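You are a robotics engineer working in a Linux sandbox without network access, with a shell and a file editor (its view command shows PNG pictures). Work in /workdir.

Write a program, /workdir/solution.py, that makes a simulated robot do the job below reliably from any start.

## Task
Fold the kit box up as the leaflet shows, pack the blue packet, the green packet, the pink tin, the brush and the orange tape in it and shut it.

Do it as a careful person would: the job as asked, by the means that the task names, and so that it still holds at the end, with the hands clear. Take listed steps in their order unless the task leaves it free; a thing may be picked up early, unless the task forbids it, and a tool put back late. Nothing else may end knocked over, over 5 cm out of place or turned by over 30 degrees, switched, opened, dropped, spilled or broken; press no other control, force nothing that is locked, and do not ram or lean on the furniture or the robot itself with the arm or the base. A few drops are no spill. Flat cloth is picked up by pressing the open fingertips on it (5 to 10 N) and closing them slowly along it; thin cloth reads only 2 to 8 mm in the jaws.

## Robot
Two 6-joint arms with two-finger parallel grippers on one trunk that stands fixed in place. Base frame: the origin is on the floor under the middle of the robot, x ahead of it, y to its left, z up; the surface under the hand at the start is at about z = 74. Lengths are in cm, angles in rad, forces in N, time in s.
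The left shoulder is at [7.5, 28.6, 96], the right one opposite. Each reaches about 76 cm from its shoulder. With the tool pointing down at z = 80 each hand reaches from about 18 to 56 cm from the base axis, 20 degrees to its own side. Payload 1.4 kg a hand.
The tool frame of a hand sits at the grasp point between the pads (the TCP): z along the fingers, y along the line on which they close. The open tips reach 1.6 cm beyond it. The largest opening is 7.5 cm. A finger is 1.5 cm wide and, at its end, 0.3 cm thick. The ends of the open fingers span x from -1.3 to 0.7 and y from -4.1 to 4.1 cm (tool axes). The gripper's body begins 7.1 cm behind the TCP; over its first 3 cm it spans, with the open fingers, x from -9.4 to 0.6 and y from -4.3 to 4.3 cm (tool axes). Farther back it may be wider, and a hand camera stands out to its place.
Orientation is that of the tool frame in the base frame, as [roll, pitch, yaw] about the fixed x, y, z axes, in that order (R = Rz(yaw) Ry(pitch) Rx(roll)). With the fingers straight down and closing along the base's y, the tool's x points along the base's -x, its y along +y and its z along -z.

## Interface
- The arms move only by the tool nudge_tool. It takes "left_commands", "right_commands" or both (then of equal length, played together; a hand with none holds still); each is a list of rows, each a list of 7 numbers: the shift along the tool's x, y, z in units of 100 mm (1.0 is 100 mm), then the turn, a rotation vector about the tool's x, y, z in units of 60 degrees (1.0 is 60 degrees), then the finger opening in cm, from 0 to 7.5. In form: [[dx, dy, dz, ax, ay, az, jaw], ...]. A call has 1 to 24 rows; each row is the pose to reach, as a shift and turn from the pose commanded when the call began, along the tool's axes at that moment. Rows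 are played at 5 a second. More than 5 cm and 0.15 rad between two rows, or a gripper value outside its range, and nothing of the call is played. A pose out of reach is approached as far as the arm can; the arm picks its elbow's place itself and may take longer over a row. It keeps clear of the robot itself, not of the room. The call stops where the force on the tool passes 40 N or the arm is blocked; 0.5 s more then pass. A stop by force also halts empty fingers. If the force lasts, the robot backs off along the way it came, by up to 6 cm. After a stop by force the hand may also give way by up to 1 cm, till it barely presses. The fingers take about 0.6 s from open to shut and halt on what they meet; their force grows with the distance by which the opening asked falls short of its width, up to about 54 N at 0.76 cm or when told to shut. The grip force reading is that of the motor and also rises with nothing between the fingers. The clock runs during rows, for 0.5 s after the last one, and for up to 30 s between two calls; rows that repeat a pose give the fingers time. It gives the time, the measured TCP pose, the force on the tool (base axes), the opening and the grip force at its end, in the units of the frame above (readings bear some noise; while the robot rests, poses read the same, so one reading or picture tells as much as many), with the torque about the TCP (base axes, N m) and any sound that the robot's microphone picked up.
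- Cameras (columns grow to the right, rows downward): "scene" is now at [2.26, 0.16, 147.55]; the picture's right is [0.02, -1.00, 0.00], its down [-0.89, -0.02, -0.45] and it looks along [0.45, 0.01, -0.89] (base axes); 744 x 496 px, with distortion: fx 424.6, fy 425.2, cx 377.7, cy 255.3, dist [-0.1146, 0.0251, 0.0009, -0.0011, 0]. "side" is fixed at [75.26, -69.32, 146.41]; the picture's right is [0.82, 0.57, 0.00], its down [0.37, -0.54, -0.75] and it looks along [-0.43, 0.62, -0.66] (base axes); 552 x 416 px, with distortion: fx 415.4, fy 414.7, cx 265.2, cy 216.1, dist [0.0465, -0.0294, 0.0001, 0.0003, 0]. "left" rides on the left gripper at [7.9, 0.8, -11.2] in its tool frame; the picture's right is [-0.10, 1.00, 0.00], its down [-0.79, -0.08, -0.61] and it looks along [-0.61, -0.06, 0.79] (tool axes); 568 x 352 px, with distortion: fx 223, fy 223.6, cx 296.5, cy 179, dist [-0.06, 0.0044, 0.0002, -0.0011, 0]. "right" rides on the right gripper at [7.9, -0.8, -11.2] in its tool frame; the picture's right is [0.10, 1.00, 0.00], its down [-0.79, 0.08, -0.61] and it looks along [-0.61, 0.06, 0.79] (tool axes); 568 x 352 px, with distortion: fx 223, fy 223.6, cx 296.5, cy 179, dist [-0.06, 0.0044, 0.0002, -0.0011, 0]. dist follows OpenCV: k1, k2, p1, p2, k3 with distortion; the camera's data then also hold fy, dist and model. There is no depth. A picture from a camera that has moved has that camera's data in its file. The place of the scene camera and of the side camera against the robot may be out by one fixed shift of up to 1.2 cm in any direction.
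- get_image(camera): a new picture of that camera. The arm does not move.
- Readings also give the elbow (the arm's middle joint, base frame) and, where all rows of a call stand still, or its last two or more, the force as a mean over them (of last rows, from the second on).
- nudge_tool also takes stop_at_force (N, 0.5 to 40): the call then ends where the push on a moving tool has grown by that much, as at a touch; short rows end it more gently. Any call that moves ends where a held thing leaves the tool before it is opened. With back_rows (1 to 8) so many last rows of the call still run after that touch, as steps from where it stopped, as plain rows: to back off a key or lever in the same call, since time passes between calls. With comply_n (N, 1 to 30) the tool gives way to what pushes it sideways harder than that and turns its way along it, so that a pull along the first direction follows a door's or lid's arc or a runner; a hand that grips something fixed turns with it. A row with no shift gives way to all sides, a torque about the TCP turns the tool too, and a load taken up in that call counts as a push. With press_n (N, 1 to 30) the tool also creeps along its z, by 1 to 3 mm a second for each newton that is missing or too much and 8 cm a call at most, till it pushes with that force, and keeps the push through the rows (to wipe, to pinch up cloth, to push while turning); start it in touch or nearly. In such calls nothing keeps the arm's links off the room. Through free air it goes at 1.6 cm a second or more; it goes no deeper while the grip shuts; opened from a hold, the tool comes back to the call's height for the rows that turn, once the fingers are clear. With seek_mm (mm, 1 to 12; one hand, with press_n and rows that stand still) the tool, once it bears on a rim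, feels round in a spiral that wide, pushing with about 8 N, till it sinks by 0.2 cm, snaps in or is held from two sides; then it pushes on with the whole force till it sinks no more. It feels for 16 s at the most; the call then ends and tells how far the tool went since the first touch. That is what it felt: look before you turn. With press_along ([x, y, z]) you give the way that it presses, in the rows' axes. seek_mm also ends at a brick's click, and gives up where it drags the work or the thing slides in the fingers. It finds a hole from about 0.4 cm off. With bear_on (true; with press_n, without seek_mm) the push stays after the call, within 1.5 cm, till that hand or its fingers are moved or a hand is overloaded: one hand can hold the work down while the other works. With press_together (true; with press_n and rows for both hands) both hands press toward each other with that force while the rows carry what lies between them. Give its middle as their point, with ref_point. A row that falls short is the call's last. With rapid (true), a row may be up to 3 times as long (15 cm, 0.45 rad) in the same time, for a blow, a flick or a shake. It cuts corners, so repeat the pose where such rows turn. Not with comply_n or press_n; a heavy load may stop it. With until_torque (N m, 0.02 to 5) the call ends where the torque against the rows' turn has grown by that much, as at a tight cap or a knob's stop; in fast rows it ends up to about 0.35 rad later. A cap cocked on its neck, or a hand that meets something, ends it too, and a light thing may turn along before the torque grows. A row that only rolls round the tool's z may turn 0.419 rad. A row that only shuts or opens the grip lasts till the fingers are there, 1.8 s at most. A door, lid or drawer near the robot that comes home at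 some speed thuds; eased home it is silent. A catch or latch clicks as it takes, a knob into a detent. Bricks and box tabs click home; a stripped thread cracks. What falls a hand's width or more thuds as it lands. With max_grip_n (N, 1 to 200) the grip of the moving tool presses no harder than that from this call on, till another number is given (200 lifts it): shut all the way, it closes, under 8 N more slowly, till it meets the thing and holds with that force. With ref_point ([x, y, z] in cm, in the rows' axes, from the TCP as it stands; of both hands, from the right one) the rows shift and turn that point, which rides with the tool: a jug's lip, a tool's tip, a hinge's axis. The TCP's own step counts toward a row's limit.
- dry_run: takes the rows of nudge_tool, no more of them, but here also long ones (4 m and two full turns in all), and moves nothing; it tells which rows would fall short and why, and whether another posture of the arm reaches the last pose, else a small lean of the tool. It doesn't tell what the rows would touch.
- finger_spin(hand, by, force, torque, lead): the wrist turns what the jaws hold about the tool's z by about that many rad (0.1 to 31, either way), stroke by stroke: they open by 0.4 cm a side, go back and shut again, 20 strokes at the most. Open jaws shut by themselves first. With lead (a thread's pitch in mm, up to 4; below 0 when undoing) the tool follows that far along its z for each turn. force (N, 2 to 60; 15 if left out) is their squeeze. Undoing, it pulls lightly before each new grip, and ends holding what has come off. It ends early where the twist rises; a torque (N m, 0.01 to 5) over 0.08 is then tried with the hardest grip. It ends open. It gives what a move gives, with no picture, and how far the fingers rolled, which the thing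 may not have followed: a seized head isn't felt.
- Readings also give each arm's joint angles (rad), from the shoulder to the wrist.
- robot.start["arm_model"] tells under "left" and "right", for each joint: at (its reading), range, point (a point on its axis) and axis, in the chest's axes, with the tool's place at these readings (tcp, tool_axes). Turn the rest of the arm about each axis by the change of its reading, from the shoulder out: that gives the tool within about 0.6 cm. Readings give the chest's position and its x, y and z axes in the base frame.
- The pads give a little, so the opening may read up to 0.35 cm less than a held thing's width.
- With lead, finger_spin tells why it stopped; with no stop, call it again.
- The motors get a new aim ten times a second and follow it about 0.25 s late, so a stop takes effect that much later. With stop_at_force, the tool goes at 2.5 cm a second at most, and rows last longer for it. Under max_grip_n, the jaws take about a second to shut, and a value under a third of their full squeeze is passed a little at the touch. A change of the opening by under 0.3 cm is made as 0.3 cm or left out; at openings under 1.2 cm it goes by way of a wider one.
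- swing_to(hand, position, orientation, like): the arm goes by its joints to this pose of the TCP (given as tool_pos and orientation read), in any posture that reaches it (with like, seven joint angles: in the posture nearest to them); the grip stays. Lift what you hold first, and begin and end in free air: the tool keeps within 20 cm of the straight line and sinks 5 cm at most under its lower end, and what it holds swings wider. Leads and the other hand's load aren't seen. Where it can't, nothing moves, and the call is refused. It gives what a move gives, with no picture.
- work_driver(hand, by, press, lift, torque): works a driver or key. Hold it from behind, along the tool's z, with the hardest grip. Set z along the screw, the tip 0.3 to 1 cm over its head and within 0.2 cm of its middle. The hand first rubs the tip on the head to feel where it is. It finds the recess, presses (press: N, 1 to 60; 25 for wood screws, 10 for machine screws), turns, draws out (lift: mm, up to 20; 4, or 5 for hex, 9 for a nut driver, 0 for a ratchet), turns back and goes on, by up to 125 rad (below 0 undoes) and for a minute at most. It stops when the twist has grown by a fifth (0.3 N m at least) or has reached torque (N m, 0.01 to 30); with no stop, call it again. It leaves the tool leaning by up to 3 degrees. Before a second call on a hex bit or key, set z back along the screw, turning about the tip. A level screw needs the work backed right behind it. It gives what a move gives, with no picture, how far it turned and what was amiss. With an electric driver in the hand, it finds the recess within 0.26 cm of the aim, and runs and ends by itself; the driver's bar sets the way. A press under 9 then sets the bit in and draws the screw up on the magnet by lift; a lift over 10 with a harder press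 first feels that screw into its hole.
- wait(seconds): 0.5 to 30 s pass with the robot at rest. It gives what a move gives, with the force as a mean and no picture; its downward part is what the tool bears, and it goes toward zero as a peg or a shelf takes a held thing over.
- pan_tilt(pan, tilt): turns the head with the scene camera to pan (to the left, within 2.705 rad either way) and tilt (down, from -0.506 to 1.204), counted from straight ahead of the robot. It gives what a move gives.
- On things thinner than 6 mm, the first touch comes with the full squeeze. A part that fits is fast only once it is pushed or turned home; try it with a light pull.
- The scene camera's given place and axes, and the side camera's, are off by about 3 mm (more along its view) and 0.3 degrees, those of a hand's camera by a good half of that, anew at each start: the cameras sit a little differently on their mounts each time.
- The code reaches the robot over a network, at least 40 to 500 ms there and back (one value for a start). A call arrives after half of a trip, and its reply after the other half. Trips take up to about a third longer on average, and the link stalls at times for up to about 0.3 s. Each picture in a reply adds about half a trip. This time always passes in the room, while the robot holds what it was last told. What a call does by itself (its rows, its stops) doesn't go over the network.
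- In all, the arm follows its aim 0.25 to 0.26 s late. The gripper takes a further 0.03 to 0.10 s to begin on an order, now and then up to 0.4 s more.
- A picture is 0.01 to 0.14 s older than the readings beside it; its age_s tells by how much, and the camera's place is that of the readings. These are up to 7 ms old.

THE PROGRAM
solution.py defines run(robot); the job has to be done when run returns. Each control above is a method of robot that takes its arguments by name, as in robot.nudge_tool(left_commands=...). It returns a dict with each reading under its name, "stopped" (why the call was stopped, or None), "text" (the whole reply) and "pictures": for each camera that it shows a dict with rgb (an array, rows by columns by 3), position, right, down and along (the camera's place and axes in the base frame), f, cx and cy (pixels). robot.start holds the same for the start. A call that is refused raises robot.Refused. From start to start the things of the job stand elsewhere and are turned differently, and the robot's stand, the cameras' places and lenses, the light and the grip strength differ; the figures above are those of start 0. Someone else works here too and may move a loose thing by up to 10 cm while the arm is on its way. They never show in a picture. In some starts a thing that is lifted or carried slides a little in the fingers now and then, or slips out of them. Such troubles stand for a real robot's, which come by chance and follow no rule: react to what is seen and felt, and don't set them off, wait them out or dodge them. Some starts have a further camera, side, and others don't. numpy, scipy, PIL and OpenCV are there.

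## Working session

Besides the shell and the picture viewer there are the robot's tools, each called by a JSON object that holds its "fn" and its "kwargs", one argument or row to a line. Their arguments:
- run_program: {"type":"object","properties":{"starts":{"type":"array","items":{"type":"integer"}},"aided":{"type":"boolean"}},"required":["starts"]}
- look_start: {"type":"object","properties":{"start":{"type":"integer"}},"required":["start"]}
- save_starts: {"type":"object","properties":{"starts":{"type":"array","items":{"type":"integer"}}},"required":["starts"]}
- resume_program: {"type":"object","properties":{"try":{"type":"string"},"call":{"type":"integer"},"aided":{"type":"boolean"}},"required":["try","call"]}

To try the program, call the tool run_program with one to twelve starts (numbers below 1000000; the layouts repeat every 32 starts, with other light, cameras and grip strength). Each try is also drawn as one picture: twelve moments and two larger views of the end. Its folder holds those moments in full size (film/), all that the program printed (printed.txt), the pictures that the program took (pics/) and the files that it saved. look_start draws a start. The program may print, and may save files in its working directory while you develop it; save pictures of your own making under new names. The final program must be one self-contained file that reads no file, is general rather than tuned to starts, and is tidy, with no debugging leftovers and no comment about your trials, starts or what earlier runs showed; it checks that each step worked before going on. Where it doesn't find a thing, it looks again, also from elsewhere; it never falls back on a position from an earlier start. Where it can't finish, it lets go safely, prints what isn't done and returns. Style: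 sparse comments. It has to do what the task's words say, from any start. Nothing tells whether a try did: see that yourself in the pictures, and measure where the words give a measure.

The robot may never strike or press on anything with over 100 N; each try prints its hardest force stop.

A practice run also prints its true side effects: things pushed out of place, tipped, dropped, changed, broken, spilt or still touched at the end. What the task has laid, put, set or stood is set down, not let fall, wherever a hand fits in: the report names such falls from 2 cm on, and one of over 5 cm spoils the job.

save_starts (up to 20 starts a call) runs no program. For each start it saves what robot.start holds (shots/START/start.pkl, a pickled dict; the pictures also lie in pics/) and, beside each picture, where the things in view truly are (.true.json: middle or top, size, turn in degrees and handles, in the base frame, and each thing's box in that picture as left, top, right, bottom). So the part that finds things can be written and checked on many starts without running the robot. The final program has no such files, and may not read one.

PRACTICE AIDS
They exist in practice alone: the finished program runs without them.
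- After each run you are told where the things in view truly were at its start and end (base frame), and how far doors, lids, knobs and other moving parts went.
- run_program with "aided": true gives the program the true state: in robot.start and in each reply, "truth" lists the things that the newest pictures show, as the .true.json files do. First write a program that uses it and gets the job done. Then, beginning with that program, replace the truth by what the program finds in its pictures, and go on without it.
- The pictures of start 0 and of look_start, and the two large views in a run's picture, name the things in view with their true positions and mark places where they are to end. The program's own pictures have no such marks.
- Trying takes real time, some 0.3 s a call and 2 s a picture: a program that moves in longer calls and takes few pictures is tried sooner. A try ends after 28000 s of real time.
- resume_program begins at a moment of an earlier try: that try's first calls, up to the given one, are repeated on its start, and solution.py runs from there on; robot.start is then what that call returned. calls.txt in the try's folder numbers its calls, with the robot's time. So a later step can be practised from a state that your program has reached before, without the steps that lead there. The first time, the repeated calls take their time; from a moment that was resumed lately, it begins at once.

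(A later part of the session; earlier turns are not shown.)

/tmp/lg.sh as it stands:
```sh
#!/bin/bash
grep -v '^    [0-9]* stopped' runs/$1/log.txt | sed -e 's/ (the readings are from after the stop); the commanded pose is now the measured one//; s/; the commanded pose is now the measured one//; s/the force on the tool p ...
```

```bash
cd /workdir; wc -l src/*; cat src/h_fold.py
```

```text
    90 src/a_base.py
   134 src/b_reach.py
   129 src/c_arm.py
    93 src/d_box.py
   166 src/d_room.py
   174 src/d_view.py
   239 src/e_rig.py
   209 src/f_eyes.py
   324 src/g_strokes.py
   369 src/h_fold.py
   178 src/i_pack.py
   119 src/j_shut.py
   121 src/x_aid.py
    39 src/x_eyes.py
    19 src/x_main.py
    17 src/z_run.py
  2420 total

# ---------------------------------------------------------------- folding

SIDES, WINGS, EARS = ['side+', 'side-'], ['wing+', 'wing-'], ['back ear+', 'back ear-', 'front ear+', 'front ear-']


class Folder(Eyes):
    """Folds the blank up into an open box."""

    def plan(self, stroke, skip=(), others=None, hands=HANDS, paired=False):
        return self.choose(stroke.moved(*placement(self.box.pose)), self.obstacles(skip), others, hands, paired and others is not None)

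    def approach(self, make, skip=(), plan=None, others=None, hands=HANDS):
        """Go to a stroke's first waypoint and look from there; gives its waypoints as the box then lies."""
        for attempt in range(3):
            plan = plan or self.plan(make(), skip, others, hands)
            if plan.margin < -.6:
                raise Cramped('no posture for the stroke')
            self.begin(plan)
            before = self.box.rims(), self.box.pose.copy()
            self.look(plan.hand)
            if norm(self.box.world(self.box.rims()) - self.box.world(*before)).max() < 1.5:
                return plan, self.again(plan, make())
            plan = None
        raise Trouble('the box keeps moving')

    def again(self, plan, stroke):
        return stroke.moved(*placement(self.box.pose)).keys(plan.index)

    def ease(self, strokes, poses):
        """For each pose of the box: the margin that the best alternative of the hardest stroke has."""
        R, t = spin(EZ, poses[:, 2])[:, None, None], np.c_[poses[:, :2], np.full(len(poses), TABLE)][:, None, None]
        worst = np.full(len(poses), 9.)
        for s in strokes:
            tip, tool, force, best = turned(R, s.tip) + t, R @ s.R, turned(R, s.force), np.full(len(poses), -9.)
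            jaw = np.broadcast_to(s.jaw, tip.shape[:-1])
            for side in {1, -1} - {-np.sign(s.end[0] * np.cos(self.box.pose[2]))}:
                q, spare, forearm = posture(side, tip, tool)
                *aim, twist = strained(tip, tool, force)
                margin = np.minimum.reduce([spare - 1, posture(side, *aim)[1] - 1, (.24 - twist) * 40]).min(2)
                margin = np.minimum(margin, np.minimum(2 * floor_gap(tip, tool, jaw).min(2) + 1, (1.3 - abs(np.diff(q, axis=2)).max((2, 3))) * 6))
                margin = np.minimum(margin, self.room.footing(tip, tool, jaw, force))
                k = margin > -3
                balls = covering(tip[k], tool[k], jaw[k], forearm[k])
                margin[k] = np.minimum(margin[k], np.minimum(2 * plate_gap(balls) - .8, self.room.gap(balls)).min(1, initial=9))
                best = np.maximum(best, margin.max(1))
            worst = np.minimum(worst, best)
        return worst

    def contents(self):
        return [name for name, pose in self.room.items.items() if (abs(self.box.local(pose * vec(1, 1, 0))[:2]) < (10, 9)).all()]

    def handles(self):
        return [n for n in ('side+', 'side-', 'front') if self.box.angle[n] > 55 and (n != 'front' or self.clicked)]

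    def suit(self, *strokes):
        """Slide the box to where the strokes can be played, unless they can where it is."""
        for attempt in range(3):
            cramped, self.cramped = self.cramped, False
            here = -9. if cramped else self.ease(strokes, self.box.pose[None])[0]
            if here > .6 - .3 * attempt:
                return
            steps = np.array(grid(np.arange(-12, 13, 2), np.arange(-9, 10, 3), np.arange(-24, 25, 8) * DEG if self.handles() else [0])).T
            poses, rims, contents = self.box.pose + steps, self.box.rims(), self.contents()
            poise, room = np.array([(self.room.poise(points, pose, contents), self.room.fit(points, contents))
                                    for pose in poses for points in [self.box.world(rims, pose)]]).T
            way = norm(steps * vec(1, 1, 20))
            allowed = (poise >= 0) & (room >= min(0., room[way.argmin()])) | (way == 0)
            keep, room = np.argsort(way + 1e3 * ~allowed)[:min(260, allowed.sum())], np.minimum(room, poise + 1)
            ease = self.ease(strokes, poses[keep])
            astray = np.hypot(poses[keep, 1] + 2 * np.cos(poses[keep, 2]), 20 * wrap(poses[keep, 2], np.pi))
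            cost = np.exp(1.5 - ease) + way[keep] / 16 + astray / 20 + .5 * np.exp(-room[keep])
            i = (cost * np.where(way[keep] < 3, 1 + 99 * cramped, 1 + cramped * self.random.random(len(keep)))).argmin()
            if ease[i] < here + .3:
                return
            self.release()
            self.slide(poses[keep[i]])

    def slide(self, goal):
        R1, t1 = placement(goal)

        def stroke():
            R0, t0 = placement(self.box.pose)
            if self.handles():
                tip, R, rock = (np.concatenate(a) for a in zip(*[handle_keys(self.box, n) for n in self.handles()]))
                jaw, shut, cost, press, drag = 4., 0., abs(rock) / 30, 0 * EZ, 0 * EZ
            else:
                tools = leanings(20, 20, 8)
                u, v, j = grid((-4, 0, 4), (2, 7), range(len(tools)))
                tip, R = np.c_[u, v, 0 * u + CARD], tools[j.astype(int)]
                jaw = shut = 6.
                cost, press = 30 * abs(R[:, 2, 1]) + abs(u) / 4 + abs(v - 7) / 5, -6 * EZ
                drag = 3.3 * R0.T @ unit(t1 - t0 + 1e-6)
            end, Q = (tip @ R1.T + t1 - t0) @ R0, R0.T @ R1 @ R
            return Stroke([key(tip + 6 * EZ, R, jaw), key(tip, R, jaw), key(tip, R, shut, press + drag), key(end, Q, shut, press + drag),
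                           key(end, Q, shut, press), key(end, Q, jaw), key(end + 6 * EZ, Q, jaw)], cost)

        plan, keys = self.approach(stroke, skip=['side+', 'side-', 'front ear+', 'front ear-'] + family('front') if self.handles() else NAMES)
        self.move(plan.arm, keys[:2])
        if self.handles() and self.grip(plan.arm, 0, 14, hold=4) < .08:
            raise Trouble('missed the wall')
        self.move(plan.arm, keys[2:3], step=1.5)
        bias = self.settle(plan.arm, keys[3], np.zeros(3), vec(3, 3, 0))
        self.move(plan.arm, [key(keys[4][0] + bias / 3, *keys[4][1:])] + keys[5:], step=1.5)
        old, riding = Box(self.box.pose), {name: self.room.items.pop(name) for name in self.contents()}
        self.box.pose = np.array(goal)
        self.look(plan.hand, 4)
        for name, pose in riding.items():
            self.room.items.setdefault(name, vec(*self.box.world(old.local(pose * vec(1, 1, 0)))[:2], pose[2] + self.box.pose[2] - old.pose[2]))
        self.log('slide', plan, old.pose, goal)

    def pinch(self, name):
        self.release()
        plan, keys = self.approach(lambda: pinch_stroke(self.box, name), family(name))
        arm, out, before = plan.arm, placement(self.box.pose)[0] @ PANELS[name].out, free_edge(self.box, name)[1]
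        self.move(arm, keys[:2])
        self.move(arm, keys[2:6], step=1., max_grip_n=21)
        self.grip(arm, keys[6][2], 21, hold=3)
        self.move(arm, keys[6:], step=.4)
        (tip, R), jaw = arm.planned(), min(7.5, arm.width + 2.2)
        self.grip(arm, min(7.5, arm.width + .8), hold=1)
        self.move(arm, [key(tip + .3 * out, R, arm.jaw, -3 * EZ), key(tip + .9 * out + .5 * EZ, R, jaw)])
        self.move(arm, [key(tip + 2.5 * EZ + out, R, 7.5), key(keys[0][0] + EZ, keys[0][1], 7.5)])
        bent = 'top' if name == 'inner' else name
        self.expect(name, self.box.angle[name] + 1, 4)
        self.expect(bent, self.box.angle[bent] + 11, 9)
        self.look(plan.hand)
        self.log('pinch', plan, name, plan.stroke.top)
        if free_edge(self.box, name)[1] < before + 4:
            self.failures.append(plan)

    def capture(self, arm, keys):
        self.move(arm, keys[:2], step=1.5)
        rise = self.touch(arm, *keys[2][:3]) if keys[2][3].any() else 0.
        self.move(arm, [key(tip + rise * EZ, *rest) for tip, *rest in keys[3:5]], step=.5)
        self.log('rise', None, rise, arm.pose()[0] - arm.planned()[0], arm.felt())
        self.grip(arm, 0)
        self.move(arm, keys[5:6], step=1.)
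        if arm.width < .08:
            raise Trouble('the panel is not between the fingers')

    def roll(self, name, plan):
        plan, keys = self.approach(lambda: roll_stroke(self.box, name), family(name), plan)
        self.capture(plan.arm, keys)
        self.move(plan.arm, keys[6:9], step=1.5)
        self.move(plan.arm, keys[9:])
        self.expect(name, max(self.box.angle[name], sprung(plan.stroke.top[0])))
        self.look(plan.hand)
        self.log('roll', plan, name, plan.stroke.top)

    def flatten(self, name, deep):
        self.suit(flatten_stroke(self.box, name, True))
        plan, keys = self.held(lambda: flatten_stroke(self.box, name, deep=deep), family(name), 16, PANELS[name].crease * EY)
        self.move(plan.arm, keys[:2])
        self.move(plan.arm, keys[2:9], step=1.)
        self.move(plan.arm, keys[9:])
        for each in family(name):
            self.expect(each, *((89, 5) if each == name else (-20, 20)))
        self.look(plan.hand)
        self.log('flatten', plan, name)

    def recover(self):
        for attempt in range(3):
            for arm in sorted(self.arms.values(), key=lambda arm: arm.jaw + arm.width, reverse=True):
                self.withdraw(arm)
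            try:
                return self.review()
            except self.troubles as trouble:
                print(f'standing back: {trouble}')

    def attempt(self, what, step, names=()):
        """Take a step; if it goes wrong, let go and look again, with the named creases in doubt."""
        try:
            step()
        except self.troubles as trouble:
            print(f'{what}: {trouble}')
            self.failures += [self.last] * bool(self.last)
            self.doubt.update(dict.fromkeys(names, 20.))
            self.recover()
            self.cramped = isinstance(trouble, Cramped)
            self.log('review', None)

    def persist(self, what, done, step, tries, names=()):
        """Repeat a step until it shows as done."""
        self.failures, patience = [], 3
        for again in range(tries):
            if done():
                return
            if len(self.failures) >= patience:
                self.cramped, patience = True, patience + 3
            self.cramped |= self.room.poise(self.box.world(self.box.rims()), self.box.pose, self.contents()) < -1.5
            self.attempt(what, step, names)
        if not done():
            raise Trouble(what + ' is not done')

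    def fold(self, name, enough=56):
        def step():
            self.suit(*folding_strokes(self.box, name))
            plan = self.plan(roll_stroke(self.box, name), family(name)) if self.box.angle[name] > 6 else None
            if plan and plan.margin > -.3 and (plan.stroke.risk[0] < 3 or self.box.angle[name] > 30):
                self.roll(name, plan)
            else:
                self.pinch(name)
        self.persist('folding the ' + name, lambda: self.box.angle[name] > enough, step, 20, [name])

    def partners(self, make, skip, hold, around=(), paired=False):
        """The plans for a stroke and for holding the box with the other hand meanwhile."""
        pairs = []
        for hand in HANDS:
            work = self.plan(make(), skip, hands=[hand])
            if work.margin > -.6:
                pairs.append((work, self.plan(hold(), around, work.balls(), [OTHER[hand]], paired)))
                if pairs[-1][1].margin < 1:
                    work = self.plan(make(), skip, pairs[-1][1].balls(), [hand], paired)
                    pairs.append((work, self.plan(hold(), around, work.balls(), [OTHER[hand]], paired)))
        pairs = [p for p in pairs if min(p[0].margin, p[1].margin) > -.6]
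        if not pairs:
            raise Cramped('no postures for both hands')
        return min(pairs, key=lambda p: p[0].score + p[1].score)

    def bring(self, plan, make):
        """Like approach, but the other hand stays where it is."""
        if plan.margin < -.6:
            raise Cramped('no posture for the stroke')
        self.last = plan
        self.travel(plan.arm, plan.keys[0])
        self.look(plan.hand)
        return plan, self.again(plan, make())

    def held(self, make, skip, press, near):
        """Press the box down with one hand and bring the other to the start of a stroke."""
        def hold():
            return hold_stroke(self.box, press, near)
        work, holder = self.partners(make, skip, hold)
        if holder.arm.force[2] > 1 - press or arm_gap(work.balls(), holder.arm.balls()).min() < 3:
            self.release()
            holder, keys = self.approach(hold, (), holder, work.balls(), [holder.hand])
            self.move(holder.arm, keys)
        return self.bring(work, make)

    def release(self):
        for arm in self.arms.values():
            if arm.force[2] < -1 and arm.jaw == 0 and arm.planned()[0][2] < TABLE + 4:
                tip, R = arm.planned()
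                if arm.width > .08:
                    self.move(arm, [key(tip, R)])
                    self.grip(arm, 3.)
                self.move(arm, [key(tip, R, arm.jaw), key(vec(*tip[:2], TABLE + 7.5), R, arm.jaw)])

    def fold_ear(self, name, enough=79, tries=6):
        def step():
            if self.cramped or self.ease([ear_stroke(self.box, name, True)], self.box.pose[None])[0] < 0:
                self.suit(ear_stroke(self.box, name, True))
            plan, keys = self.held(lambda: ear_stroke(self.box, name), family(PANELS[name].parent), 9, -1.2 * PANELS[name].crease[1] * EY)
            self.move(plan.arm, keys[:2])
            if self.grip(plan.arm, 0) < .08:
                raise Trouble('missed the ear')
            self.move(plan.arm, keys[2:7])
            self.move(plan.arm, keys[7:])
            self.expect(name, max(self.box.angle[name], sprung(plan.stroke.top[0])))
            self.look(plan.hand)
            self.log('ear', plan, name, plan.stroke.top)
        self.persist('folding the ' + name, lambda: self.box.angle[name] > enough, step, tries, [name])

    def raise_front(self):
        plan, keys = self.held(lambda: raise_stroke(self.box), family('front'), 18, 8 * EY)
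        self.capture(plan.arm, keys)
        self.move(plan.arm, keys[6:11], step=1., hold=15)
        self.move(plan.arm, keys[11:14], step=1.5)
        self.move(plan.arm, keys[14:])
        for name, angle, doubt in (('front', 46, 5), ('top', 43, 4), ('inner', 13, 5)):
            self.expect(name, angle, doubt)
        self.look(plan.hand)
        self.log('raise', plan)

    def tuck(self):
        plan, keys = self.held(lambda: tuck_stroke(self.box), family('front') + EARS[2:], 16, 8 * EY)
        arm = plan.arm
        self.move(arm, keys[:2])
        self.move(arm, keys[2:8], step=1.5, hold=2, may_slip=3)
        self.move(arm, keys[8:13], step=1., hold=6, may_slip=3, max_grip_n=200)
        self.log('tuck', plan, self.box.local(arm.pose()[0]), arm.width, arm.squeeze)
        self.seat(arm, keys[12][1], *keys[13][:2])
        self.move(arm, [key(*arm.pose(), arm.jaw)], may_slip=4)
        self.grip(arm, 2.7 if self.clicked else 7.5, may_slip=4)
        self.move(arm, [key(keys[14][0] + (0 if self.clicked else 2) * EZ, keys[14][1], arm.jaw)])
        for name, latched, loose in (('front', 90, 50), ('top', 88, 42), ('inner', 92, 55)):
            self.expect(name, *((latched, 3) if self.clicked else (loose, 15)))
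        self.look(plan.hand)
        self.log('tucked', plan, self.clicked)

    def seat(self, arm, upright, foot, heeled):
        """Rock the squeezed wall till its tabs slide over the floor; then bear on it with the gripper's body and work the jaws."""
        u, heel, tip = placement(self.box.pose)[0][:, 0], heeled @ vec(-8.5, 0, -8), arm.pose()[0]
        for rocking in range(7):
            if 1 < arm.width < 4 and not self.clicked:
                self.move(arm, [key(tip, upright, 0, up * EZ, moment * u) for moment, up in ((110, 3), (-90, -5), (0, 0))], step=.5, may_slip=4)
                self.log('rock', None, arm.width)
        if self.clicked or not .5 < arm.width < 1.3:
            return
        self.grip(arm, 1.4, may_slip=4)
        tip = vec(*arm.pose()[0][:2], foot[2] + 1)
        self.move(arm, [key(tip, upright, 1.4), key(tip, heeled, 1.4)], step=1., may_slip=4)
        for force, jaw in [(3, 1.4), (4, 0), (24, 0)] + [(27, 1.3), (24, .5)] * 3 + [(27, 1.5), (8, 0), (25, 0), (28, 1.2)] * 2:
            clicked, tip = self.clicked, vec(*arm.pose()[0][:2], foot[2])
            self.move(arm, [key(tip, heeled, jaw, -force * EZ, .8 * force * cross(EZ, heel))], step=1., hold=4, may_slip=4)
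            self.log('stroke', None, force, jaw, arm.width, self.box.local(arm.pose()[0]), np.arcsin(arm.pose()[1][2, 0]) / DEG, self.robot.reply[arm.name + '_contact_force'][2])
            if self.clicked and (clicked or jaw > 1):
                return

    def press_home(self):
        """The tabs hold by friction, and each grip on the wall eases them out a little."""
        self.release()
        plan, keys = self.approach(home_stroke, NAMES)
        self.settle(plan.arm, keys[1], np.zeros(3), vec(.8, .8, .5))
        for again in range(3):
            self.move(plan.arm, keys[2:4], step=1., hold=4)
        self.move(plan.arm, keys[4:])
        self.log('stroke', None, 'home', plan.margin)

    def fold_front(self):
        def step():
            self.suit(tuck_stroke(self.box), *[raise_stroke(self.box, True)] * int(self.box.angle['front'] < 30))
            if self.box.angle['front'] > 30:
                return self.tuck()
            if free_edge(self.box, 'inner')[1] < 10:
                return self.pinch('inner')
            self.raise_front()
        self.persist('rolling the front wall over', lambda: self.clicked, step, 14, family('front'))
        for name in family('front') + SIDES + EARS[2:]:
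            self.expect(name, 90., FIXED)
        self.attempt('pressing the tabs home', self.press_home)

    def crease(self, name):
        """Stand a panel up and press its crease, so that it stays upright."""
        depths = [1.15, 1.3, 1.7, 1.15, 2., 1.5, 2.2]

        def step():
            self.fold(name)
            self.flatten(name, depths.pop(0))
            self.pressed.add(name)
        self.persist('creasing the ' + name, lambda: name in self.pressed and self.box.angle[name] > 82, step, len(depths), family(name))

    def easiest(self, names):
        return sorted(names, key=lambda name: -self.ease(folding_strokes(self.box, name), self.box.pose[None])[0])

    def fold_sides(self):
        for name in self.easiest(SIDES):
            self.fold(name)
        for name in SIDES:
            self.crease(name)

    def fold_ears(self):
        """The inner wall's edge is lifted first, while the ears are not yet in the hand's way."""
        def step():
            self.suit(pinch_stroke(self.box, 'inner', True))
            self.pinch('inner')
        self.persist('lifting the inner wall', lambda: free_edge(self.box, 'inner')[1] > 12, step, 9)
        self.attempt('making room for the ears', lambda: self.suit(*[ear_stroke(self.box, name, True) for name in EARS]))
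        for name in EARS:
            self.fold_ear(name)

    def fold_lid(self):
        for name in self.easiest(WINGS):
            self.fold(name)
        self.fold('flap', 48)
        for name in WINGS:
            self.crease(name)
        self.attempt('letting go of the box', self.release)
```

```bash
cd /workdir; cat src/g_strokes.py
```

```text
# ---------------------------------------------------------------- strokes, in the box frame

CREASE = 35.                                             # N cm that a long crease resists with
SPAN = {'side': 7., 'wing': 3.5, 'flap': 5., 'inne': 2.4}


def free_edge(box, name):
    """The middle of a panel's free edge, and the panel's slope against the table in degrees."""
    panel, (R, t) = PANELS[name], panel_frames(box.angle)[name]
    out = R @ panel.out
    return R @ (panel.crease + panel.length * panel.out) + t, wrap(np.arctan2(out[2], out @ panel.out) / DEG - 130, 360) + 130


def heading(slope):
    return along(np.cos(slope * DEG), EY) + along(np.sin(slope * DEG), EZ)


def rolled(panel, roll, rock, flip):
    """The tool with its pads along a crease: rolled about it from upright, and rocked in the pads' plane."""
    return spin(panel.axis, roll * DEG) @ spin(panel.out, rock * DEG) @ frame(-EZ, along(flip, panel.axis))


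def stations(name, coarse):
    span = SPAN[name[:4]]
    return np.linspace(-span, span, 3 if coarse else 5), (1, -1), np.arange(-36, 37, 12 if coarse else 6)


def pinch_stroke(box, name, coarse=False):
    """One fingertip presses down and slides into the crease, so the other clamps the edge and takes it up as the hand rolls."""
    panel, (edge, slope) = PANELS[name], free_edge(box, name)
    t, flip, rock, top = grid(*stations(name, coarse), [32] if coarse else (26, 32, 37, 42))
    span = (panel.length + .7 * (name == 'inner')) * np.cos(slope * DEG)
    crease = vec(*edge[:2], CARD) - span * panel.out + along(t, panel.axis)

    def at(roll, jaw, behind, press=0., moment=0., pull=0., lift=0.):
        R, press, wide = rolled(panel, roll, rock, flip), along(press + 0 * t, EZ), max(jaw, span + .3)
        corner = turned(R, along(.65 * np.clip(-8 * R[:, 2, 0], -1, 1), EX) + along(flip * (wide / 2 + .1), EY))
        return key(crease - behind * panel.out - corner + lift * EZ, R, jaw, -press - along(pull, panel.out), moment * panel.axis - cross(corner, press + along(np.minimum(pull, 0), panel.out)))

    jaw, snug = min(7.5, span + (1.8 if name == 'inner' else 1.5)), span + .45
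    keys = [at(-3, jaw, jaw - span - .7, lift=lift) for lift in (6, 1, 0)]
    keys += [at(-3, jaw, jaw - span - .7, 12, -1.3 * jaw), at(-3, snug, .3, 12, -1.3 * span), at(-3, snug, .3, 28, -3 * span, 3)]
    ask, half = span - (1.3 if slope < 7 or name == 'inner' else 2.2), 7 + top / 2
    for roll, press, moment, pull in ((2, 28, 10, 4), (7, 28, 25, 3), (14, 27, 40, 0),
                                      (half, 30 - .2 * half, 40, -.18 * half), (top, 30 - .2 * top, 45, -.18 * top)):
        keys.append(at(roll, ask, .3, press, moment, pull))
    return Stroke(keys, abs(t) / 100 + abs(rock) / 25 + (42 - top) / 14, top=top)


def capture_keys(box, name, t, flip, rock, lean):
    """Waypoints that bring a raised panel between the pads; and how deep it then lies."""
    panel, (edge, slope) = PANELS[name], free_edge(box, name)
    R, tilt = rolled(panel, -lean, rock, flip), spin(panel.axis, -lean * DEG)
    corner = .65 * abs(np.sin(rock * DEG))
    low = float(edge[2] < 2.4)
    depth = np.minimum(3., (edge[2] - .9 * (1 - low) - .3 * np.sin(lean * DEG)) / np.cos(lean * DEG) - corner)
    skew_angle = np.clip(90 - lean - slope, -20, 65)
    jaw = np.minimum(7.5, (depth + corner) * np.tan(abs(skew_angle) * DEG) + 2.4)
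    outer = edge + along(t, panel.axis) - along(depth, tilt @ EZ)

    def at(opening, gap, back=0., up=0., down=0.):
        return key(outer + gap * panel.out - along(opening / 2, tilt @ panel.out) + along(back, tilt @ EZ) + up * EZ, R, opening, -down * EZ)

    keys = [at(jaw, 1.1, depth + 2.5), at(jaw, 1.1, .8 * low, .7 * low), at(jaw, 1.1, down=3 * low)]
    return keys + [at(jaw, -.2, up=.35 * low), at(jaw - 1.8, -.2, up=.15 * low)], depth, skew_angle


def capture_cost(depth, skew_angle, rock):
    return np.exp((skew_angle - 46) / 6) + np.exp((1.1 - depth) * 2.5) + abs(rock) / 60


def roll_stroke(box, name, coarse=False):
    """Take a panel by its faces and roll it far over, so that it springs back to about upright."""
    panel, slope = PANELS[name], free_edge(box, name)[1]
    leans = np.minimum(coarse[:1] if coarse else (0, 8, 16, 24, 32, 40), max(0., 88 - slope))
    t, flip, rock, lean, top = grid(*stations(name, coarse), leans, (28,) if name == 'flap' else coarse[1:] if coarse else (30, 40, 48, 55, 61))
    keys, depth, skew_angle = capture_keys(box, name, t, flip, rock, lean)

    def at(roll, lift, load=1., jaw=0., back=0.):
        out = spin(panel.axis, roll * DEG) @ EZ
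        offset = along(panel.length - depth + back, out) + lift * EZ
        force = -3 * load * EZ
        return key(panel.crease + along(t, panel.axis) + offset, rolled(panel, roll, rock, flip), jaw, force,
                   load * CREASE * panel.axis - cross(offset, force))

    keys += [at(-lean, .6, .8), at(top / 3 - lean / 2, .6), at(top * .7, .4), at(top, 0), at(top / 2, .2, .5),
             at(0 * top, .2, 0), at(0 * top, .2, 0, 3.), at(0 * top, 0, 0, 3., depth + 1.5)]
    risk = capture_cost(depth, skew_angle, rock)
    return Stroke(keys, risk + (top.max() - top) / 4, risk=risk, top=top + 90)


def flatten_stroke(box, name, coarse=False, deep=1.15):
    """The back of the shut fingers bears on an upright panel's edge and lays it flat onto its parent."""
    panel, start = PANELS[name], box.angle[name]
    t, flip, rock = grid(*stations(name, coarse))

    def at(angle, down, inward, gap=0., lift=0.):
        Q = rotv(panel.axis * angle * DEG)
        if angle < 110:
            tip = Q @ (panel.length * panel.out - CARD / 2 * EZ) + (.3 + deep / 3) * panel.out - deep * EZ
        else:
            tip = Q @ ((panel.length - deep) * panel.out - CARD / 2 * EZ) + .3 * panel.out
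        tip = panel.crease + tip + along(t, panel.axis) + along(lift + .5 * abs(np.sin(rock * DEG)), EZ) + gap * panel.out
        return key(tip, rolled(panel, 0, rock, flip), 0., -down * EZ - inward * panel.out)

    most = min(25., (86 if 'side' in name else 46) / (panel.length - deep))
    keys = [at(start, 0, 0, 1, 5), at(start, 0, 0, 1), at(start, 0, 0), at(95, .3, 1.2), at(115, 1.2, 2.5), at(135, 4, 3.5),
            at(147, .65 * most, 4), at(160, most, 3), at(175, most, 2), at(150, 5, 1.5), at(115, 1, 1), at(88, 0, 0), at(88, 0, 0, .5, 5)]
    return Stroke(keys[::2] if coarse else keys, cost=abs(t) / 100 + abs(rock) / 30)


def folding_strokes(box, name):
    """Coarse versions of what it takes to stand a panel up."""
    def at(angle):
        later = Box(box.pose)
        later.angle = {**box.angle, name: max(angle, box.angle[name])}
        return later
    first = [pinch_stroke(box, name, True), roll_stroke(at(24), name, (20, 30))] if box.angle[name] < 45 else []
    return first + [roll_stroke(at(50), name, (16, 36))]


def ear_stroke(box, name, coarse=False):
    """Take an ear of an upright side from above and turn it in."""
    panel, start = PANELS[name], box.angle[name]
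    outward = np.sign(panel.crease[0]) * EX
    reach, flip, rock, end = grid((3.9, 4.5), (1, -1), (-14, -7, 0, 7, 14), [162 if start > -10 else 100] if coarse else (65, 100, 130, 150, 162, 170))

    def at(angle, side=88., jaw=0., lift=0.):
        R, t = panel_frames({**box.angle, panel.parent: side})[panel.parent]
        Q = R @ spin(panel.axis, (angle + 0 * reach) * DEG)
        tip = R @ panel.crease + t + turned(Q, along(reach, panel.out)) + (lift + .5) * EZ
        return key(tip, Q @ spin(EZ, rock * DEG) @ frame(-outward, along(flip, panel.out)), jaw)

    side = (box.angle[panel.parent] + 88) / 2
    keys = [at(start, side, 4., 5.), at(start, side, 4.)] + [at(start + (end - start) * k / 4) for k in range(5)]
    rest = np.maximum(sprung(end), start)
    keys += [at((end + rest) / 2), at(rest, 94), at(rest, 92, 2.5), at(rest, 92, 2.5, 5.)]
    return Stroke(keys, abs(rock) / 30 + (170 - end) / 8 + 4.5 - reach, panel.out[1], top=end)


def hold_stroke(box, press, near):
    """Press the shut fingers on a panel that lies flat."""
    frames = panel_frames(box.angle)
    spots = [(u, v, CARD) for name, vs in (('front', [-12]), ('base', [-5, 0, 3, 5.5]), ('back', [11.7]), ('lid', [17, 22]))
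             for v in vs for u in (-5, 0, 5) if frames[name][0][2, 2] > .995]
    spots, R = np.array(spots), leanings(30, 15, 12)
    i, j = (a.astype(int) for a in grid(range(len(spots)), range(len(R))))
    tip, R = spots[i], R[j]
    keys = [key(tip + 7 * EZ, R), key(tip + EZ, R), key(tip, R, 0, -press * EZ)]
    return Stroke(keys, cost=norm(tip - near) / 10 + 4 * (1 + R[:, 2, 2]) + (abs(tip[:, 1]) > 9) * press / 8)


def wall_point(front, slope, reach):
    """A point on the inner wall's outer face, given the front wall's and the inner wall's slopes."""
    hinge = PANELS['front'].crease + 5.05 * heading(180 - front) + .7 * heading(180 - (front + slope) / 2)
    return hinge + reach * heading(180 - slope) - CARD / 2 * heading(90 - slope)


def raise_stroke(box, coarse=False):
    """Roll the inner wall up, pushing it toward the box so that its own crease bends; then stand the front wall up by it."""
    panel, lying = PANELS['front'], box.angle['front']
    leans = np.minimum((38,) if coarse else (30, 38, 45), 95 - free_edge(box, 'inner')[1])
    t, flip, rock, lean = grid(*stations('inner', coarse), leans)
    keys, depth, skew_angle = capture_keys(box, 'inner', t, flip, rock, lean)

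    def at(front, slope, force=0 * EZ, moment=0., jaw=0., reach=5.62 - depth):
        offset = along(reach, heading(180 - slope))
        tip = panel.crease + 5.05 * heading(180 - front) + offset + along(t, panel.axis)
        return key(tip, rolled(panel, slope - 90 + 0 * t, rock, flip), jaw, force, moment * CREASE * panel.axis - cross(offset, force))

    push = vec(0, 8.5, -2.5)
    keys += [at(lying, 90 - lean), at(0, 90 - lean, push, .5)] + [at(0, slope, push, .8) for slope in (90 - lean / 2, 90, 107, 124)]
    keys += [at(30, 124, EY, .8), at(62, 126, 3.5 * EY, .4), at(92, 134, vec(0, 7, -2))]
    keys += [at(55, 105), at(55, 105, jaw=3.), at(55, 105, jaw=3., reach=7.5)]
    risk = capture_cost(depth, skew_angle, rock)
    return Stroke(keys, risk, -1, risk=risk)


def tuck_stroke(box):
    """One fingertip tips the inner wall over the ears, the other stands the front wall up; only then the first rolls it down, and both squeeze."""
    panel = PANELS['inner']
    flip, rock = grid((1, -1), (0, 7, 14))
    aside, rock = along(3 * flip, panel.axis), -rock * flip

    bent = min(105., box.angle['top'] + box.angle['inner'])

    def at(front, slope, lean, slack, inward=0., down=0., gap=0., lift=0.):
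        tip, closing, force = wall_point(front, slope, 4.1 if bent < 80 or slope > 220 else 3.1), heading(lean), vec(0, inward, -down)
        jaw = min(7.5, (tip[1] + 9.3 + 3.7 * np.cos(front * DEG)) / closing[1] + slack)
        middle = tip - gap * heading(90 - slope) - (jaw / 2 + .15 * (slope < 205)) * closing + lift * EZ
        return key(middle + aside, rolled(panel, -lean, rock, flip), jaw, force, cross(tip - middle, force))

    if bent < 80:
        rows = [(45, 99, 45, 9), (56, 120, 45, 9, 1), (64, 138, 45, 2.4, 1.5), (70, 148, 46, .2, 2, .5), (80, 153, 45, 0, 3.5, .5),
                (89, 157, 39, 0, 5, .5), (89, 180, 30, .3, 2, 5)]
    else:
        rows = [(48, 48 + bent, 47, 2.5), (52, 52 + bent, 47, 1), (60, 60 + bent, 46, .2, 1), (70, 70 + bent, 43, 0, 2, .5),
                (80, 80 + bent, 38, 0, 3.5, 1), (89, 89 + bent, 32, 0, 5, 2), (89, 200, 27, .3, 3.5, 7)]
    rows += [(89, 212, 22, 1.3, 0, 11), (89, 235, 14, 1, 0, 10), (90, 252, 5, .2, 1, 4)]
    keys = [at(*rows[0], gap=gap, lift=lift) for gap, lift in ((2.5, 5), (2.5 * (rows[0][1] < 120), 0))] + [at(*row) for row in rows]
    foot, upright, heeled = vec(0, -8.8, 1.4) + aside, rolled(panel, 0 * flip, rock, flip), rolled(panel, 0 * flip, -22 * flip, flip)
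    keys += [key(foot, upright), key(foot + .3 * EZ, heeled), key(foot + 7 * EZ, upright, 2.7)]
    return Stroke(keys, abs(rock) / 20, -1)


def home_stroke():
    """The shut fingertips, their edge across the front wall's top, push its tabs fully home."""
    t, flip, turn, lean, rock = grid((-4, 0, 4), (1, -1), (-35, 0, 35), np.arange(-24, 25, 8), (-6, 0, 6))
    R = spin(EY, lean * DEG) @ spin(EX, rock * DEG) @ spin(EZ, turn * DEG) @ frame(-EZ, along(flip, EY))
    tip = vec(0, -8.6, 5.3) + along(t, EX)
    keys = [key(tip + 5 * EZ, R), key(tip + EZ, R), key(tip, R, 0, -3 * EZ), key(tip, R, 0, -26 * EZ), key(tip, R), key(tip + 5 * EZ, R)]
    return Stroke(keys, abs(t) / 8 + abs(turn) / 50 + abs(lean) / 20 + abs(rock) / 6, -1)


def handle_keys(box, name):
    """Alternatives for taking an upright wall from above."""
    panel = PANELS[name]
    t, flip, rock = grid(np.linspace(-5, 5, 3), (1, -1), np.arange(-30, 31, 15))
    slope = 90. if name == 'front' else (box.angle[name] + 88) / 2
    out = spin(panel.axis, slope * DEG) @ panel.out
    return panel.crease + along(t, panel.axis) + 2.8 * out - (name == 'front') * .35 * panel.out, rolled(panel, slope - 90, rock, flip), rock


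def lid_point(back, slope, reach, inward=0., across=0.):
    """A point so far along the lid from its hinge and so far from its middle plane."""
    return (PANELS['back'].crease + 5.05 * heading(back) + along(reach, heading(slope)) + along(inward, heading(slope + 90))
            + along(across, EX))


def lid_end(box):
    return lid_point(box.angle['back'], box.angle['back'] + box.angle['lid'], 17.35)


def scoop(lean, turn=0.):
    """The tool leans back from the lid, with the fingers' straight edge toward it."""
    return spin(EX, -lean * DEG) @ spin(EZ, turn * DEG) @ frame(-EZ, -EY)


def lift_stroke(box):
    """Take a wing lightly, so that it can turn between the pads, and lift the lid with it."""
    side, reach, first, last, top = grid((1, -1), (7.5, 9.5), (-15, 0), (0, 10, 20, 30), (66, 76, 86))
    back, slope = box.angle['back'], box.angle['back'] + box.angle['lid']
    tilt = side * (np.where(side > 0, box.angle['wing+'], box.angle['wing-']) - 90)

    def at(share, load=0., jaw=0., away=0.):
        angle = slope + (top - slope) * share
        R = spin(EX, (first + (last - first) * share) * DEG) @ frame(-EZ, EY)
        tip = lid_point(back + .9 * (angle - slope), angle, reach, 2.2, 9.7 * side - 2.2 * np.sin(tilt * DEG))
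        return key(tip - away * R[:, :, 2], R, jaw, load * (lid_point(0, angle, .8, 1) - lid_point(0, angle, 0)))

    keys = [at(0, 0, 3., 5), at(0, 0, 3.), at(0)] + [at(k, 2 + 1.5 * k) for k in (.2, .4, .6, .8, 1)]
    keys += [at(.7, 1), at(.4), at(.4, 0, 3.), at(.4, 0, 3., 6)]
    return Stroke(keys, (86 - top) / 8 + np.exp((top - last - 62) / 4) + abs(first) / 30, 1, top=top)


def push_stroke(box):
    """The shut fingers reach under the lid's end and push it over, till it is two thirds shut."""
    t, first_lean, last_turn, last_lean = grid((-5, 0, 5), (25, 32, 40), (-80, -55, -30, 0, 30, 55, 80), (15, 25, 35))
    first = vec(box.angle['back'], box.angle['lid'])
    upright = vec(118, 0) + max(29, first[1]) * vec(-1, 1)
    depth = np.clip((lid_end(box)[2] - 1.8) / np.cos(first_lean * DEG), 1.5, 3.5)

    def at(back, lid, push=0., down=0., gap=0., lift=0.):
        slope = back + lid
        share = np.clip((slope - 45) / 100, 0, 1)
        lean = first_lean + (last_lean - first_lean) * share
        deep = depth + (5.5 - depth) * min(1., 1.5 * share) + max(0., slope - 118) / 10
        R = scoop(lean, last_turn * share)
        under = lid_point(back, slope, 17.35, -.15, t) + along(deep, R[:, :, 2])
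        corner = np.where((slope < 90 - lean)[:, None], under, lid_point(back, slope, 17.35 - deep, -.15, t))
        tip = corner - along(.65 * np.clip(4 * R[:, :, 0] @ heading(slope + 90), -1, 1), R[:, :, 0])
        inward = -heading(slope) * np.clip((115 - slope) / 30, 0, 3) * (push > 0)
        return key(tip + gap * EY + lift * EZ, R, 0., push * heading(slope + 90) + inward - down * EZ)

    keys = [at(*first, gap=5, lift=6), at(*first, gap=5), at(*first, .1)]
    keys += [at(*(first + (upright - first) * k), 1.5 + k) for k in (.2, .4, .6, .8, 1)] + [at(*upright, 2.4)]
    keys += [at(89, 46, 2.5, .5), at(89, 58, 2.5, 1), at(89, 58, gap=5, lift=4)]
    return Stroke(keys, abs(t) / 20 + abs(last_turn) / 120 + (40 - first_lean) / 15 + (35 - last_lean) / 60, 1)


def clasp_stroke(box):
    """In step with the push: hold the front wall, then lean out of the flap's way, still backing the wall, and leave."""
    t, flip, rock = grid((-5, 0, 5), (1, -1), np.arange(-20, 21, 10))
    R = rolled(PANELS['front'], 0 * t, rock, flip)
    tip = vec(0, -8.8, 2.8) + along(t, EX)
    keys = [key(tip + 6 * EZ, R, 3.), key(tip, R, 3.), key(tip, R)] + [key(tip, R, 0, -12 * EZ, -50 * EX)] * 5
    lean = spin(EX, 30 * DEG)
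    tip, R = vec(0, -9.1, 3.3) + along(t, EX) + 1.05 * lean @ EY, lean @ R
    keys += [key(tip, R, 2.1)] * 2 + [key(tip + 4 * lean @ EZ - EY, R, 2.1), key(tip + 5 * EZ - 7 * EY, R, 2.1)]
    return Stroke(keys, abs(t) / 15 + abs(rock) / 20, -1)


def cap_stroke(start, flap):
    """The open fingers straddle the lid's end: one bends the flap in behind the front wall, the other presses the lid home."""
    t, flip, rock, jaw = grid((-5, 0, 5), (1, -1), np.arange(-24, 25, 8), (4.4, 5.))
    rest, reach, taken = min(flap, 90.), 3.15, max(64., start + 2)

    def astride(touch, end, lean, force, lift):
        middle = touch + along(end * jaw / 2, heading(lean)) + along(.65 * abs(np.sin(rock * DEG)) + lift, EZ)
        return key(middle + along(t, EX), rolled(PANELS['front'], -lean, rock, flip), jaw, force, cross(touch - middle, force))

    def bending(lid, flap, down=2., lift=0.):
        slope, normal = 88 + lid, heading(178 + lid + flap)
        lean = np.arcsin(reach * np.sin(flap * DEG) / jaw) / DEG + slope - 180
        touch = lid_point(88, slope, 17.35) + reach * heading(slope + flap) - CARD / 2 * normal
        return astride(touch, 1, lean, (flap - rest) * .45 / reach * normal - down * EZ, lift)

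    def pressing(lid, lean, down, lift=0.):
        return astride(lid_point(88, 88 + lid, 14, -CARD / 2), -1, lean + 0 * t, -down * EZ, lift)

    keys = [bending(start, rest, 0, 5), bending(start, rest, 0, 2), bending(taken, rest)]
    keys += [bending(taken + (70 - taken) * k, rest + (108 - rest) * k, 1.) for k in (1 / 3, 2 / 3, 1)] + [bending(76, 106), bending(81, 101)]
    keys += [pressing(86, 12, 6), pressing(92, -5, 16), pressing(92, -5, 0), pressing(92, -5, 0, 7)]
    return Stroke(keys, abs(t) / 15 + abs(rock) / 20, -1)


def prop_stroke():
    """The shut fingers stand on the table against the back wall."""
    t, flip, rock, lean = grid((-4, 0, 4), (1, -1), np.arange(-24, 25, 8), (12, 19))
    R = rolled(PANELS['front'], lean, rock, flip)
    tip = along(t, EX) + 9.7 * EY + along(.65 * abs(np.sin(rock * DEG)), EZ)
    keys = [key(tip + vec(0, 4, 9), R), key(tip + vec(0, 2.5, 1), R), key(tip + .7 * EZ, R), key(tip, R, 0, -18 * EZ)]
    return Stroke(keys + [key(tip, R), key(tip + vec(0, 3, 8), R)], abs(t) / 15 + abs(rock) / 20, 1)
```

```bash
cd /workdir; /tmp/lg.sh 133_start79 220 | tail -32; echo; /tmp/lg.sh 133_start83 200 | head -70 | tail -62
```

```text
502 1019s pinch l m0.1 wing+ [42.] | [38 -2 4.] [0.3 0.3 0.5] w+ 7/3
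515 1049s pinch l m0.1 wing+ [42.] | [38 -1 3.] [0.3 0.2 -0.2] w+ 19/20
528 1079s pinch l m0.1 wing+ [42.] | [38 -1 1.] w+ 34/35
539 1104s slide r m6.6 [37.6 -1.1 0 ] [35.6 -1.1 0 ] | [36 -1 1.] [0.2 0.3 0.5] top 90/85
551 1128s roll l m1.0 wing+ [151.] | [37 -1 2.] w+ 77/79
564 1160s pinch l m0.6 flap [37.] | [37 -1 2.] fla 13/17
 rise -0.19 [-0.1 -0.1 -0.1] [0.2 0.9 1.5]
580 1184s roll l m4.7 flap [118.] | [37 -1 3.] fla 57/60
593 1208s flatten l m4.6 wing+ | [37 -1 3.] [0.4 0.2 0.4] w+ 91/93
607 1239s flatten l m2.5 wing- | [37 -1 3.] w- 92/92
checkpoint wings call 609
620 1267s carry r m5.7 blue packet 12 1.12 4.47 4.47 [-5.4 3.8 1.1] | [37 -1 3.] 
624 1271s packed None blue packet [-5.5 3.8] | [37 -1 3.] 
635 1298s carry r m6.3 green packet 12 1.12 3.93 3.92 [4.8 4 1 ] | [38 -1 4.] [0.5 0.3 0.5] 
639 1302s packed None green packet [4.8 4.2] | [37 -1 4.] [0.5 0.3 0.5] w- 88~92
650 1326s carry r m2.6 pink tin 12 3.51 4.51 4.51 [3.3 -3 0.9] | [37 -1 3.] [0.3 0.2 0.4] 
654 1330s packed None pink tin [3.3 -2.8] | [37 -1 3.] 
666 1357s carry l m5.8 brush 12 0.26 2.94 2.94 [-0.4 4.1 0.5] | [37 -1 3.] [0.4 0.2 0.2] 
670 1362s packed None brush [-0.3 4.5] | [37 -1 3.] [0.4 0.1 0.2] 
681 1390s carry l m3.4 orange tape 24 1.98 4.61 4.6 [-4.3 -3 0.7] | [37 -1 3.] [0.3 0.1 0.2] 
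685 1395s packed None orange tape [-3.6 -2.9] | [37 -1 3.] [0.3 -0 0.3] 
checkpoint pack call 686
701 1427s ear r m0.0 back ear+ [65.] | [37 -1 3.] [0.5 0.3 0.4] s- 90/89
719 1466s lifted l m3.1 | [37 -2 3.] [0.3 0.3 -0.1] bac 3~3 lid 6/7
728 1481s lifted l m3.1 | [37 -2 4.] 
737 1496s lifted l m2.9 | [37 -2 4.] [0.4 0.3 -0.3] lid 9/10
 not seen 750 0.57
shutting the lid: the box is not seen where it should be
759 1541s review None | [37 -4 4.] [0.3 0.2 -0.2] bac 111~19 lid 79/66 fla 68/59 be+ 78/97
767 stroke home 3.7 f89 t89.2 s179.2
checkpoint shut call 770
cpu 124

 rise -0.42 [-0.1 -0 -0.1] [0.2 0.4 -1.3]
130 242s roll r m1.1 side+ [151.] | [41 1 -27.] [-0.1 -0.4 -0.5] s+ 74/75
143 269s flatten r m1.6 side+ | [41 1 -26.] [-0 -0.4 -0.3] s+ 85/85 fe+ -33/-33 be+ -32/-37
157 297s flatten l m3.6 side- | [41 1 -27.] [-0.2 -0.4 -0.6] be+ -32~-33 s- 87/86 fe- -36/-37 be- -37/-37
checkpoint flat call 158
173 335s pinch r m0.6 inner [37.] | [41 0 -26.] [-0.1 -0.3 -0.8] top 9/0 inn 11/12
186 364s pinch r m0.6 inner [37.] | [41 0 -26.] [-0.1 -0.3 -0.6] top 18/0 inn 25/21
197 386s slide l m5.6 [40.6 0.1 -0.4] [36.6 9.2 -0.2] | [37 9 -10.] [-0 -0.5 0 ] inn 19~21
207 401s slide l m5.6 [36.5 9 -0.2] [38.6 9 -0.2] | [38 9 -10.] [-0 -0.5 -0.9] 
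 220 heard: thud
223 441s ear l m1.3 back ear+ [170.] | [38 9 -5.] [0 -0.4 -0.4] top 13/0 s+ 82/82 be+ 76/75
232 456s ear l m3.4 back ear+ [170.] | [38 10 -4.] [-0 -0.5 -0.7] s+ 85/85 be+ 83/85
244 480s slide l m6.2 [38.2 9.8 -0.1] [38.2 6.7 -0.3] | [38 7 -19.] [-0.1 -0.4 -0.1] 
260 517s ear l m2.0 back ear- [170.] | [38 7 -19.] [-0.2 -0.3 -0.4] be- 88/89
276 553s ear r m1.1 front ear+ [150.] | [38 7 -20.] [-0.1 -0.3 -0.8] fe+ 78/77
289 582s slide l m5.3 [37.9 6.9 -0.3] [37.9 1 -0.1] | [38 1 -4.] [-0.2 -0.4 -0.2] 
303 609s ear r m1.4 front ear+ [170.] | [38 1 -5.] fe+ 88/87
316 636s slide l m5.0 [37.9 1 -0.1] [42.1 7.1 -0.4] | [42 7 -21.] [-0.2 -0.5 -1 ] 
332 672s ear r m2.2 front ear- [100.] | [42 7 -21.] [0 -0.5 -0.2] fe- 50/50
342 698s ear r m3.2 front ear- [170.] | [42 7 -21.] [-0.1 -0.4 -0.3] fe- 92/88
checkpoint ears call 343
357 733s slide l m5.2 [42 6.9 -0.4] [42 1 -0.1] | [42 1 -6.] [-0.2 -0.4 -0.8] s- 91/86
 rise -0.28 [0 0 0.] [0.3 0.2 -0.5]
379 774s raise r m0.3 | [42 1 -6.] [0 -0.4 -0.7] fro 38/44 top 44/0 inn 60/53 fe+ 88/99 s- 87~86
385 tuck [-3.2 -8.6 1.4] 1.2 46.8 f90 t53.9 s175.7
386 rock 0.86 f90 t58.3 s179.4
389 stroke 3 1.4 1.4 [-3.1 -8.5 1.6] 21.87 5.0 f90 t51.5 s171.6
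390 stroke 4 0 0.81 [-3.1 -8.8 1.6] 21.89 5.4 f91 t56.6 s179.3
391 stroke 24 0 0.83 [-3.2 -8.8 1.5] 21.95 23.8 f90 t57.6 s179.4
392 stroke 27 1.3 1.3 [-3.2 -8.9 1.3] 21.67 25.2 f90 t68.7 s178.5
393 stroke 24 0.5 0.88 [-3.1 -8.9 1.3] 21.55 23.1 f90 t70.2 s180.1
 394 heard: click, click
394 stroke 27 1.3 1.27 [-3 -8.9 1.3] 21.34 25.3 f90 t83.1 s179.6
399 812s tucked r m1.5 True | [42 1 -5.] [0 -0.4 -0.5] fro 89/90 top 91/82 inn 187/179 s+ 89~86 fe+ 87/90 fe- 88/90
409 stroke home 3.7 f89 t87.2 s179.1
checkpoint front call 410
424 875s pinch l m0.6 wing- [37.] | [42 1 -5.] [-0 -0.7 -0.9] top 90~87 inn 180~179 s+ 90/89 s- 90/89 be- 83/88 w- 18/16
 rise 0.18 [0 -0 0.1] [-0.4 0.7 1 ]
440 906s roll l m0.7 wing- [130.] | [41 1 -7.] [-0.1 -0.6 -0.7] w- 67/67
452 930s slide r m5.7 [41.3 1 -0.1] [39.4 -2.1 0.2] | [39 -2 8.] [-0.1 -0.5 -0.6] 
467 969s pinch l m0.1 wing+ [42.] | [39 -2 8.] [-0 -0.5 -0.1] w+ 17/19
480 998s pinch l m0.1 wing+ [42.] | [40 -2 7.] [-0.1 -0.5 0.1] w+ 32/34
491 1020s roll l m1.2 wing+ [151.] | [41 -2 9.] [-0 -0.5 -0.5] w+ 77/78
504 1052s pinch l m0.6 flap [37.] | [40 -2 8.] [-0 -0.4 -0.6] fla 13/16
 rise 0.21 [0 -0.1 -0.1] [-0.1 0.4 0.3]
519 1074s roll l m4.8 flap [118.] | [41 -2 9.] [-0.1 -0.5 -0.5] fla 57/60
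532 1099s flatten l m4.6 wing+ | [41 -2 9.] [-0 -0.6 -0.5] w+ 91/92
546 1129s flatten l m3.4 wing- | [41 -2 9.] [-0 -0.6 -0.3] w- 94/92
checkpoint wings call 548
packing the blue packet: missed the blue packet
559 1162s review None | [41 -2 9.] [-0.1 -0.5 -0.5] 
569 1184s carry r m0.7 blue packet 12 1.12 4.47 4.47 [-5.6 3.8 0.6] | [41 -2 9.] [-0.1 -0.6 -0.4] 
573 1189s packed None blue packet [-5.9 4 ] | [41 -2 9.] [-0.1 -0.6 -0.5] 
585 1217s carry r m5.6 green packet 12 0.25 3.93 3.9 [4.7 4.1 1 ] | [41 -2 9.] [0 -0.6 -0.4] 
589 1222s packed None green packet [4.5 4 ] | [41 -2 9.] [0.1 -0.5 -0.3] 
599 1242s carry r m5.9 pink tin 12 3.51 4.5 4.47 [3.1 -2.7 0.5] | [41 -2 9.] [-0 -0.6 -0.5] 
603 1247s packed None pink tin [2.9 -2.9] | [41 -2 9.] [-0 -0.6 -0.4] 
615 1279s carry l m2.5 brush 12 -0.27 2.94 2.94 [-0.2 4 0.8] | [41 -2 8.] [-0 -0.6 -0.6] 
619 1282s packed None brush [0.1 4.1] | [41 -2 8.] [-0 -0.6 -0.6] 
packing the orange tape: the orange tape is not under the hand
627 1296s review None | [41 -2 9.] [-0.1 -0.6 -0.5] 
packing the orange tape: the orange tape is not found
```

```bash
cd /workdir; for s in 64 67 69 72 74 75 76 77 82; do echo == $s; grep -a -E "^[a-z].*: " runs/133_start$s/log.txt | grep -v "^checkpoint" | cut -c1-150 | head -12; done; ls runs/133_start65 | head -20; ls runs/133_start65 | wc -l
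```

```text
== 64
folding the side-: the right arm stopped in row 3 (right hand): the force on the tool passed its limit at 40 N (the readings are from after the stop);
== 67
folding the side-: the left arm stopped in row 1 (left hand): the force on the tool passed its limit at 40 N (the readings are from after the stop); t
folding the back ear-: the right arm fell short
folding the back ear+: no postures for both hands
== 69
folding the side+: the left arm stopped in row 13 (left hand): the arm was blocked (hand on something outside); the commanded pose is now the measured
packing the pink tin: the pink tin is not under the hand
packing the brush: the brush is not under the hand
shutting the lid: missed the wing
shutting the lid: missed the wing
shutting the lid: the left arm stopped in row 5 (left hand): the held thing left the tool; the commanded pose is now the measured one
shutting the lid: the right arm stopped in row 14 (right hand): the force on the tool passed its limit at 40 N (the readings are from after the stop);
== 72
folding the side-: the right arm stopped in row 1 (right hand): the force on the tool passed its limit at 40 N (the readings are from after the stop);
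folding the side+: the left arm stopped in row 24 (left hand): the arm was blocked (hand on something outside); the commanded pose is now the measured
folding the wing-: the left arm stopped in row 1 (left hand): the force on the tool passed its limit at 40 N (the readings are from after the stop); t
== 74
== 75
== 76
folding the side-: the right arm stopped in row 1 (right hand): the force on the tool passed its limit at 40 N (the readings are from after the stop);
folding the side+: the panel is not between the fingers
folding the back ear-: the right arm fell short
folding the back ear-: the right arm fell short
== 77
rolling the front wall over: the right arm stopped in row 2 (right hand): the force on the tool passed its limit at 40 N (the readings are from after 
folding the back ear+: no postures for both hands
== 82
folding the side-: the left arm stopped in row 1 (left hand): the force on the tool passed its limit at 40 N (the readings are from after the stop); t
calls.txt
film
film.png
forces.txt
log.txt
look0005.pkl
look0008.pkl
look0011.pkl
look0014.pkl
look0017.pkl
look0020.pkl
look0023.pkl
look0028.pkl
look0031.pkl
look0035.pkl
look0038.pkl
look0041.pkl
look0044.pkl
look0048.pkl
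look0058.pkl
89
```

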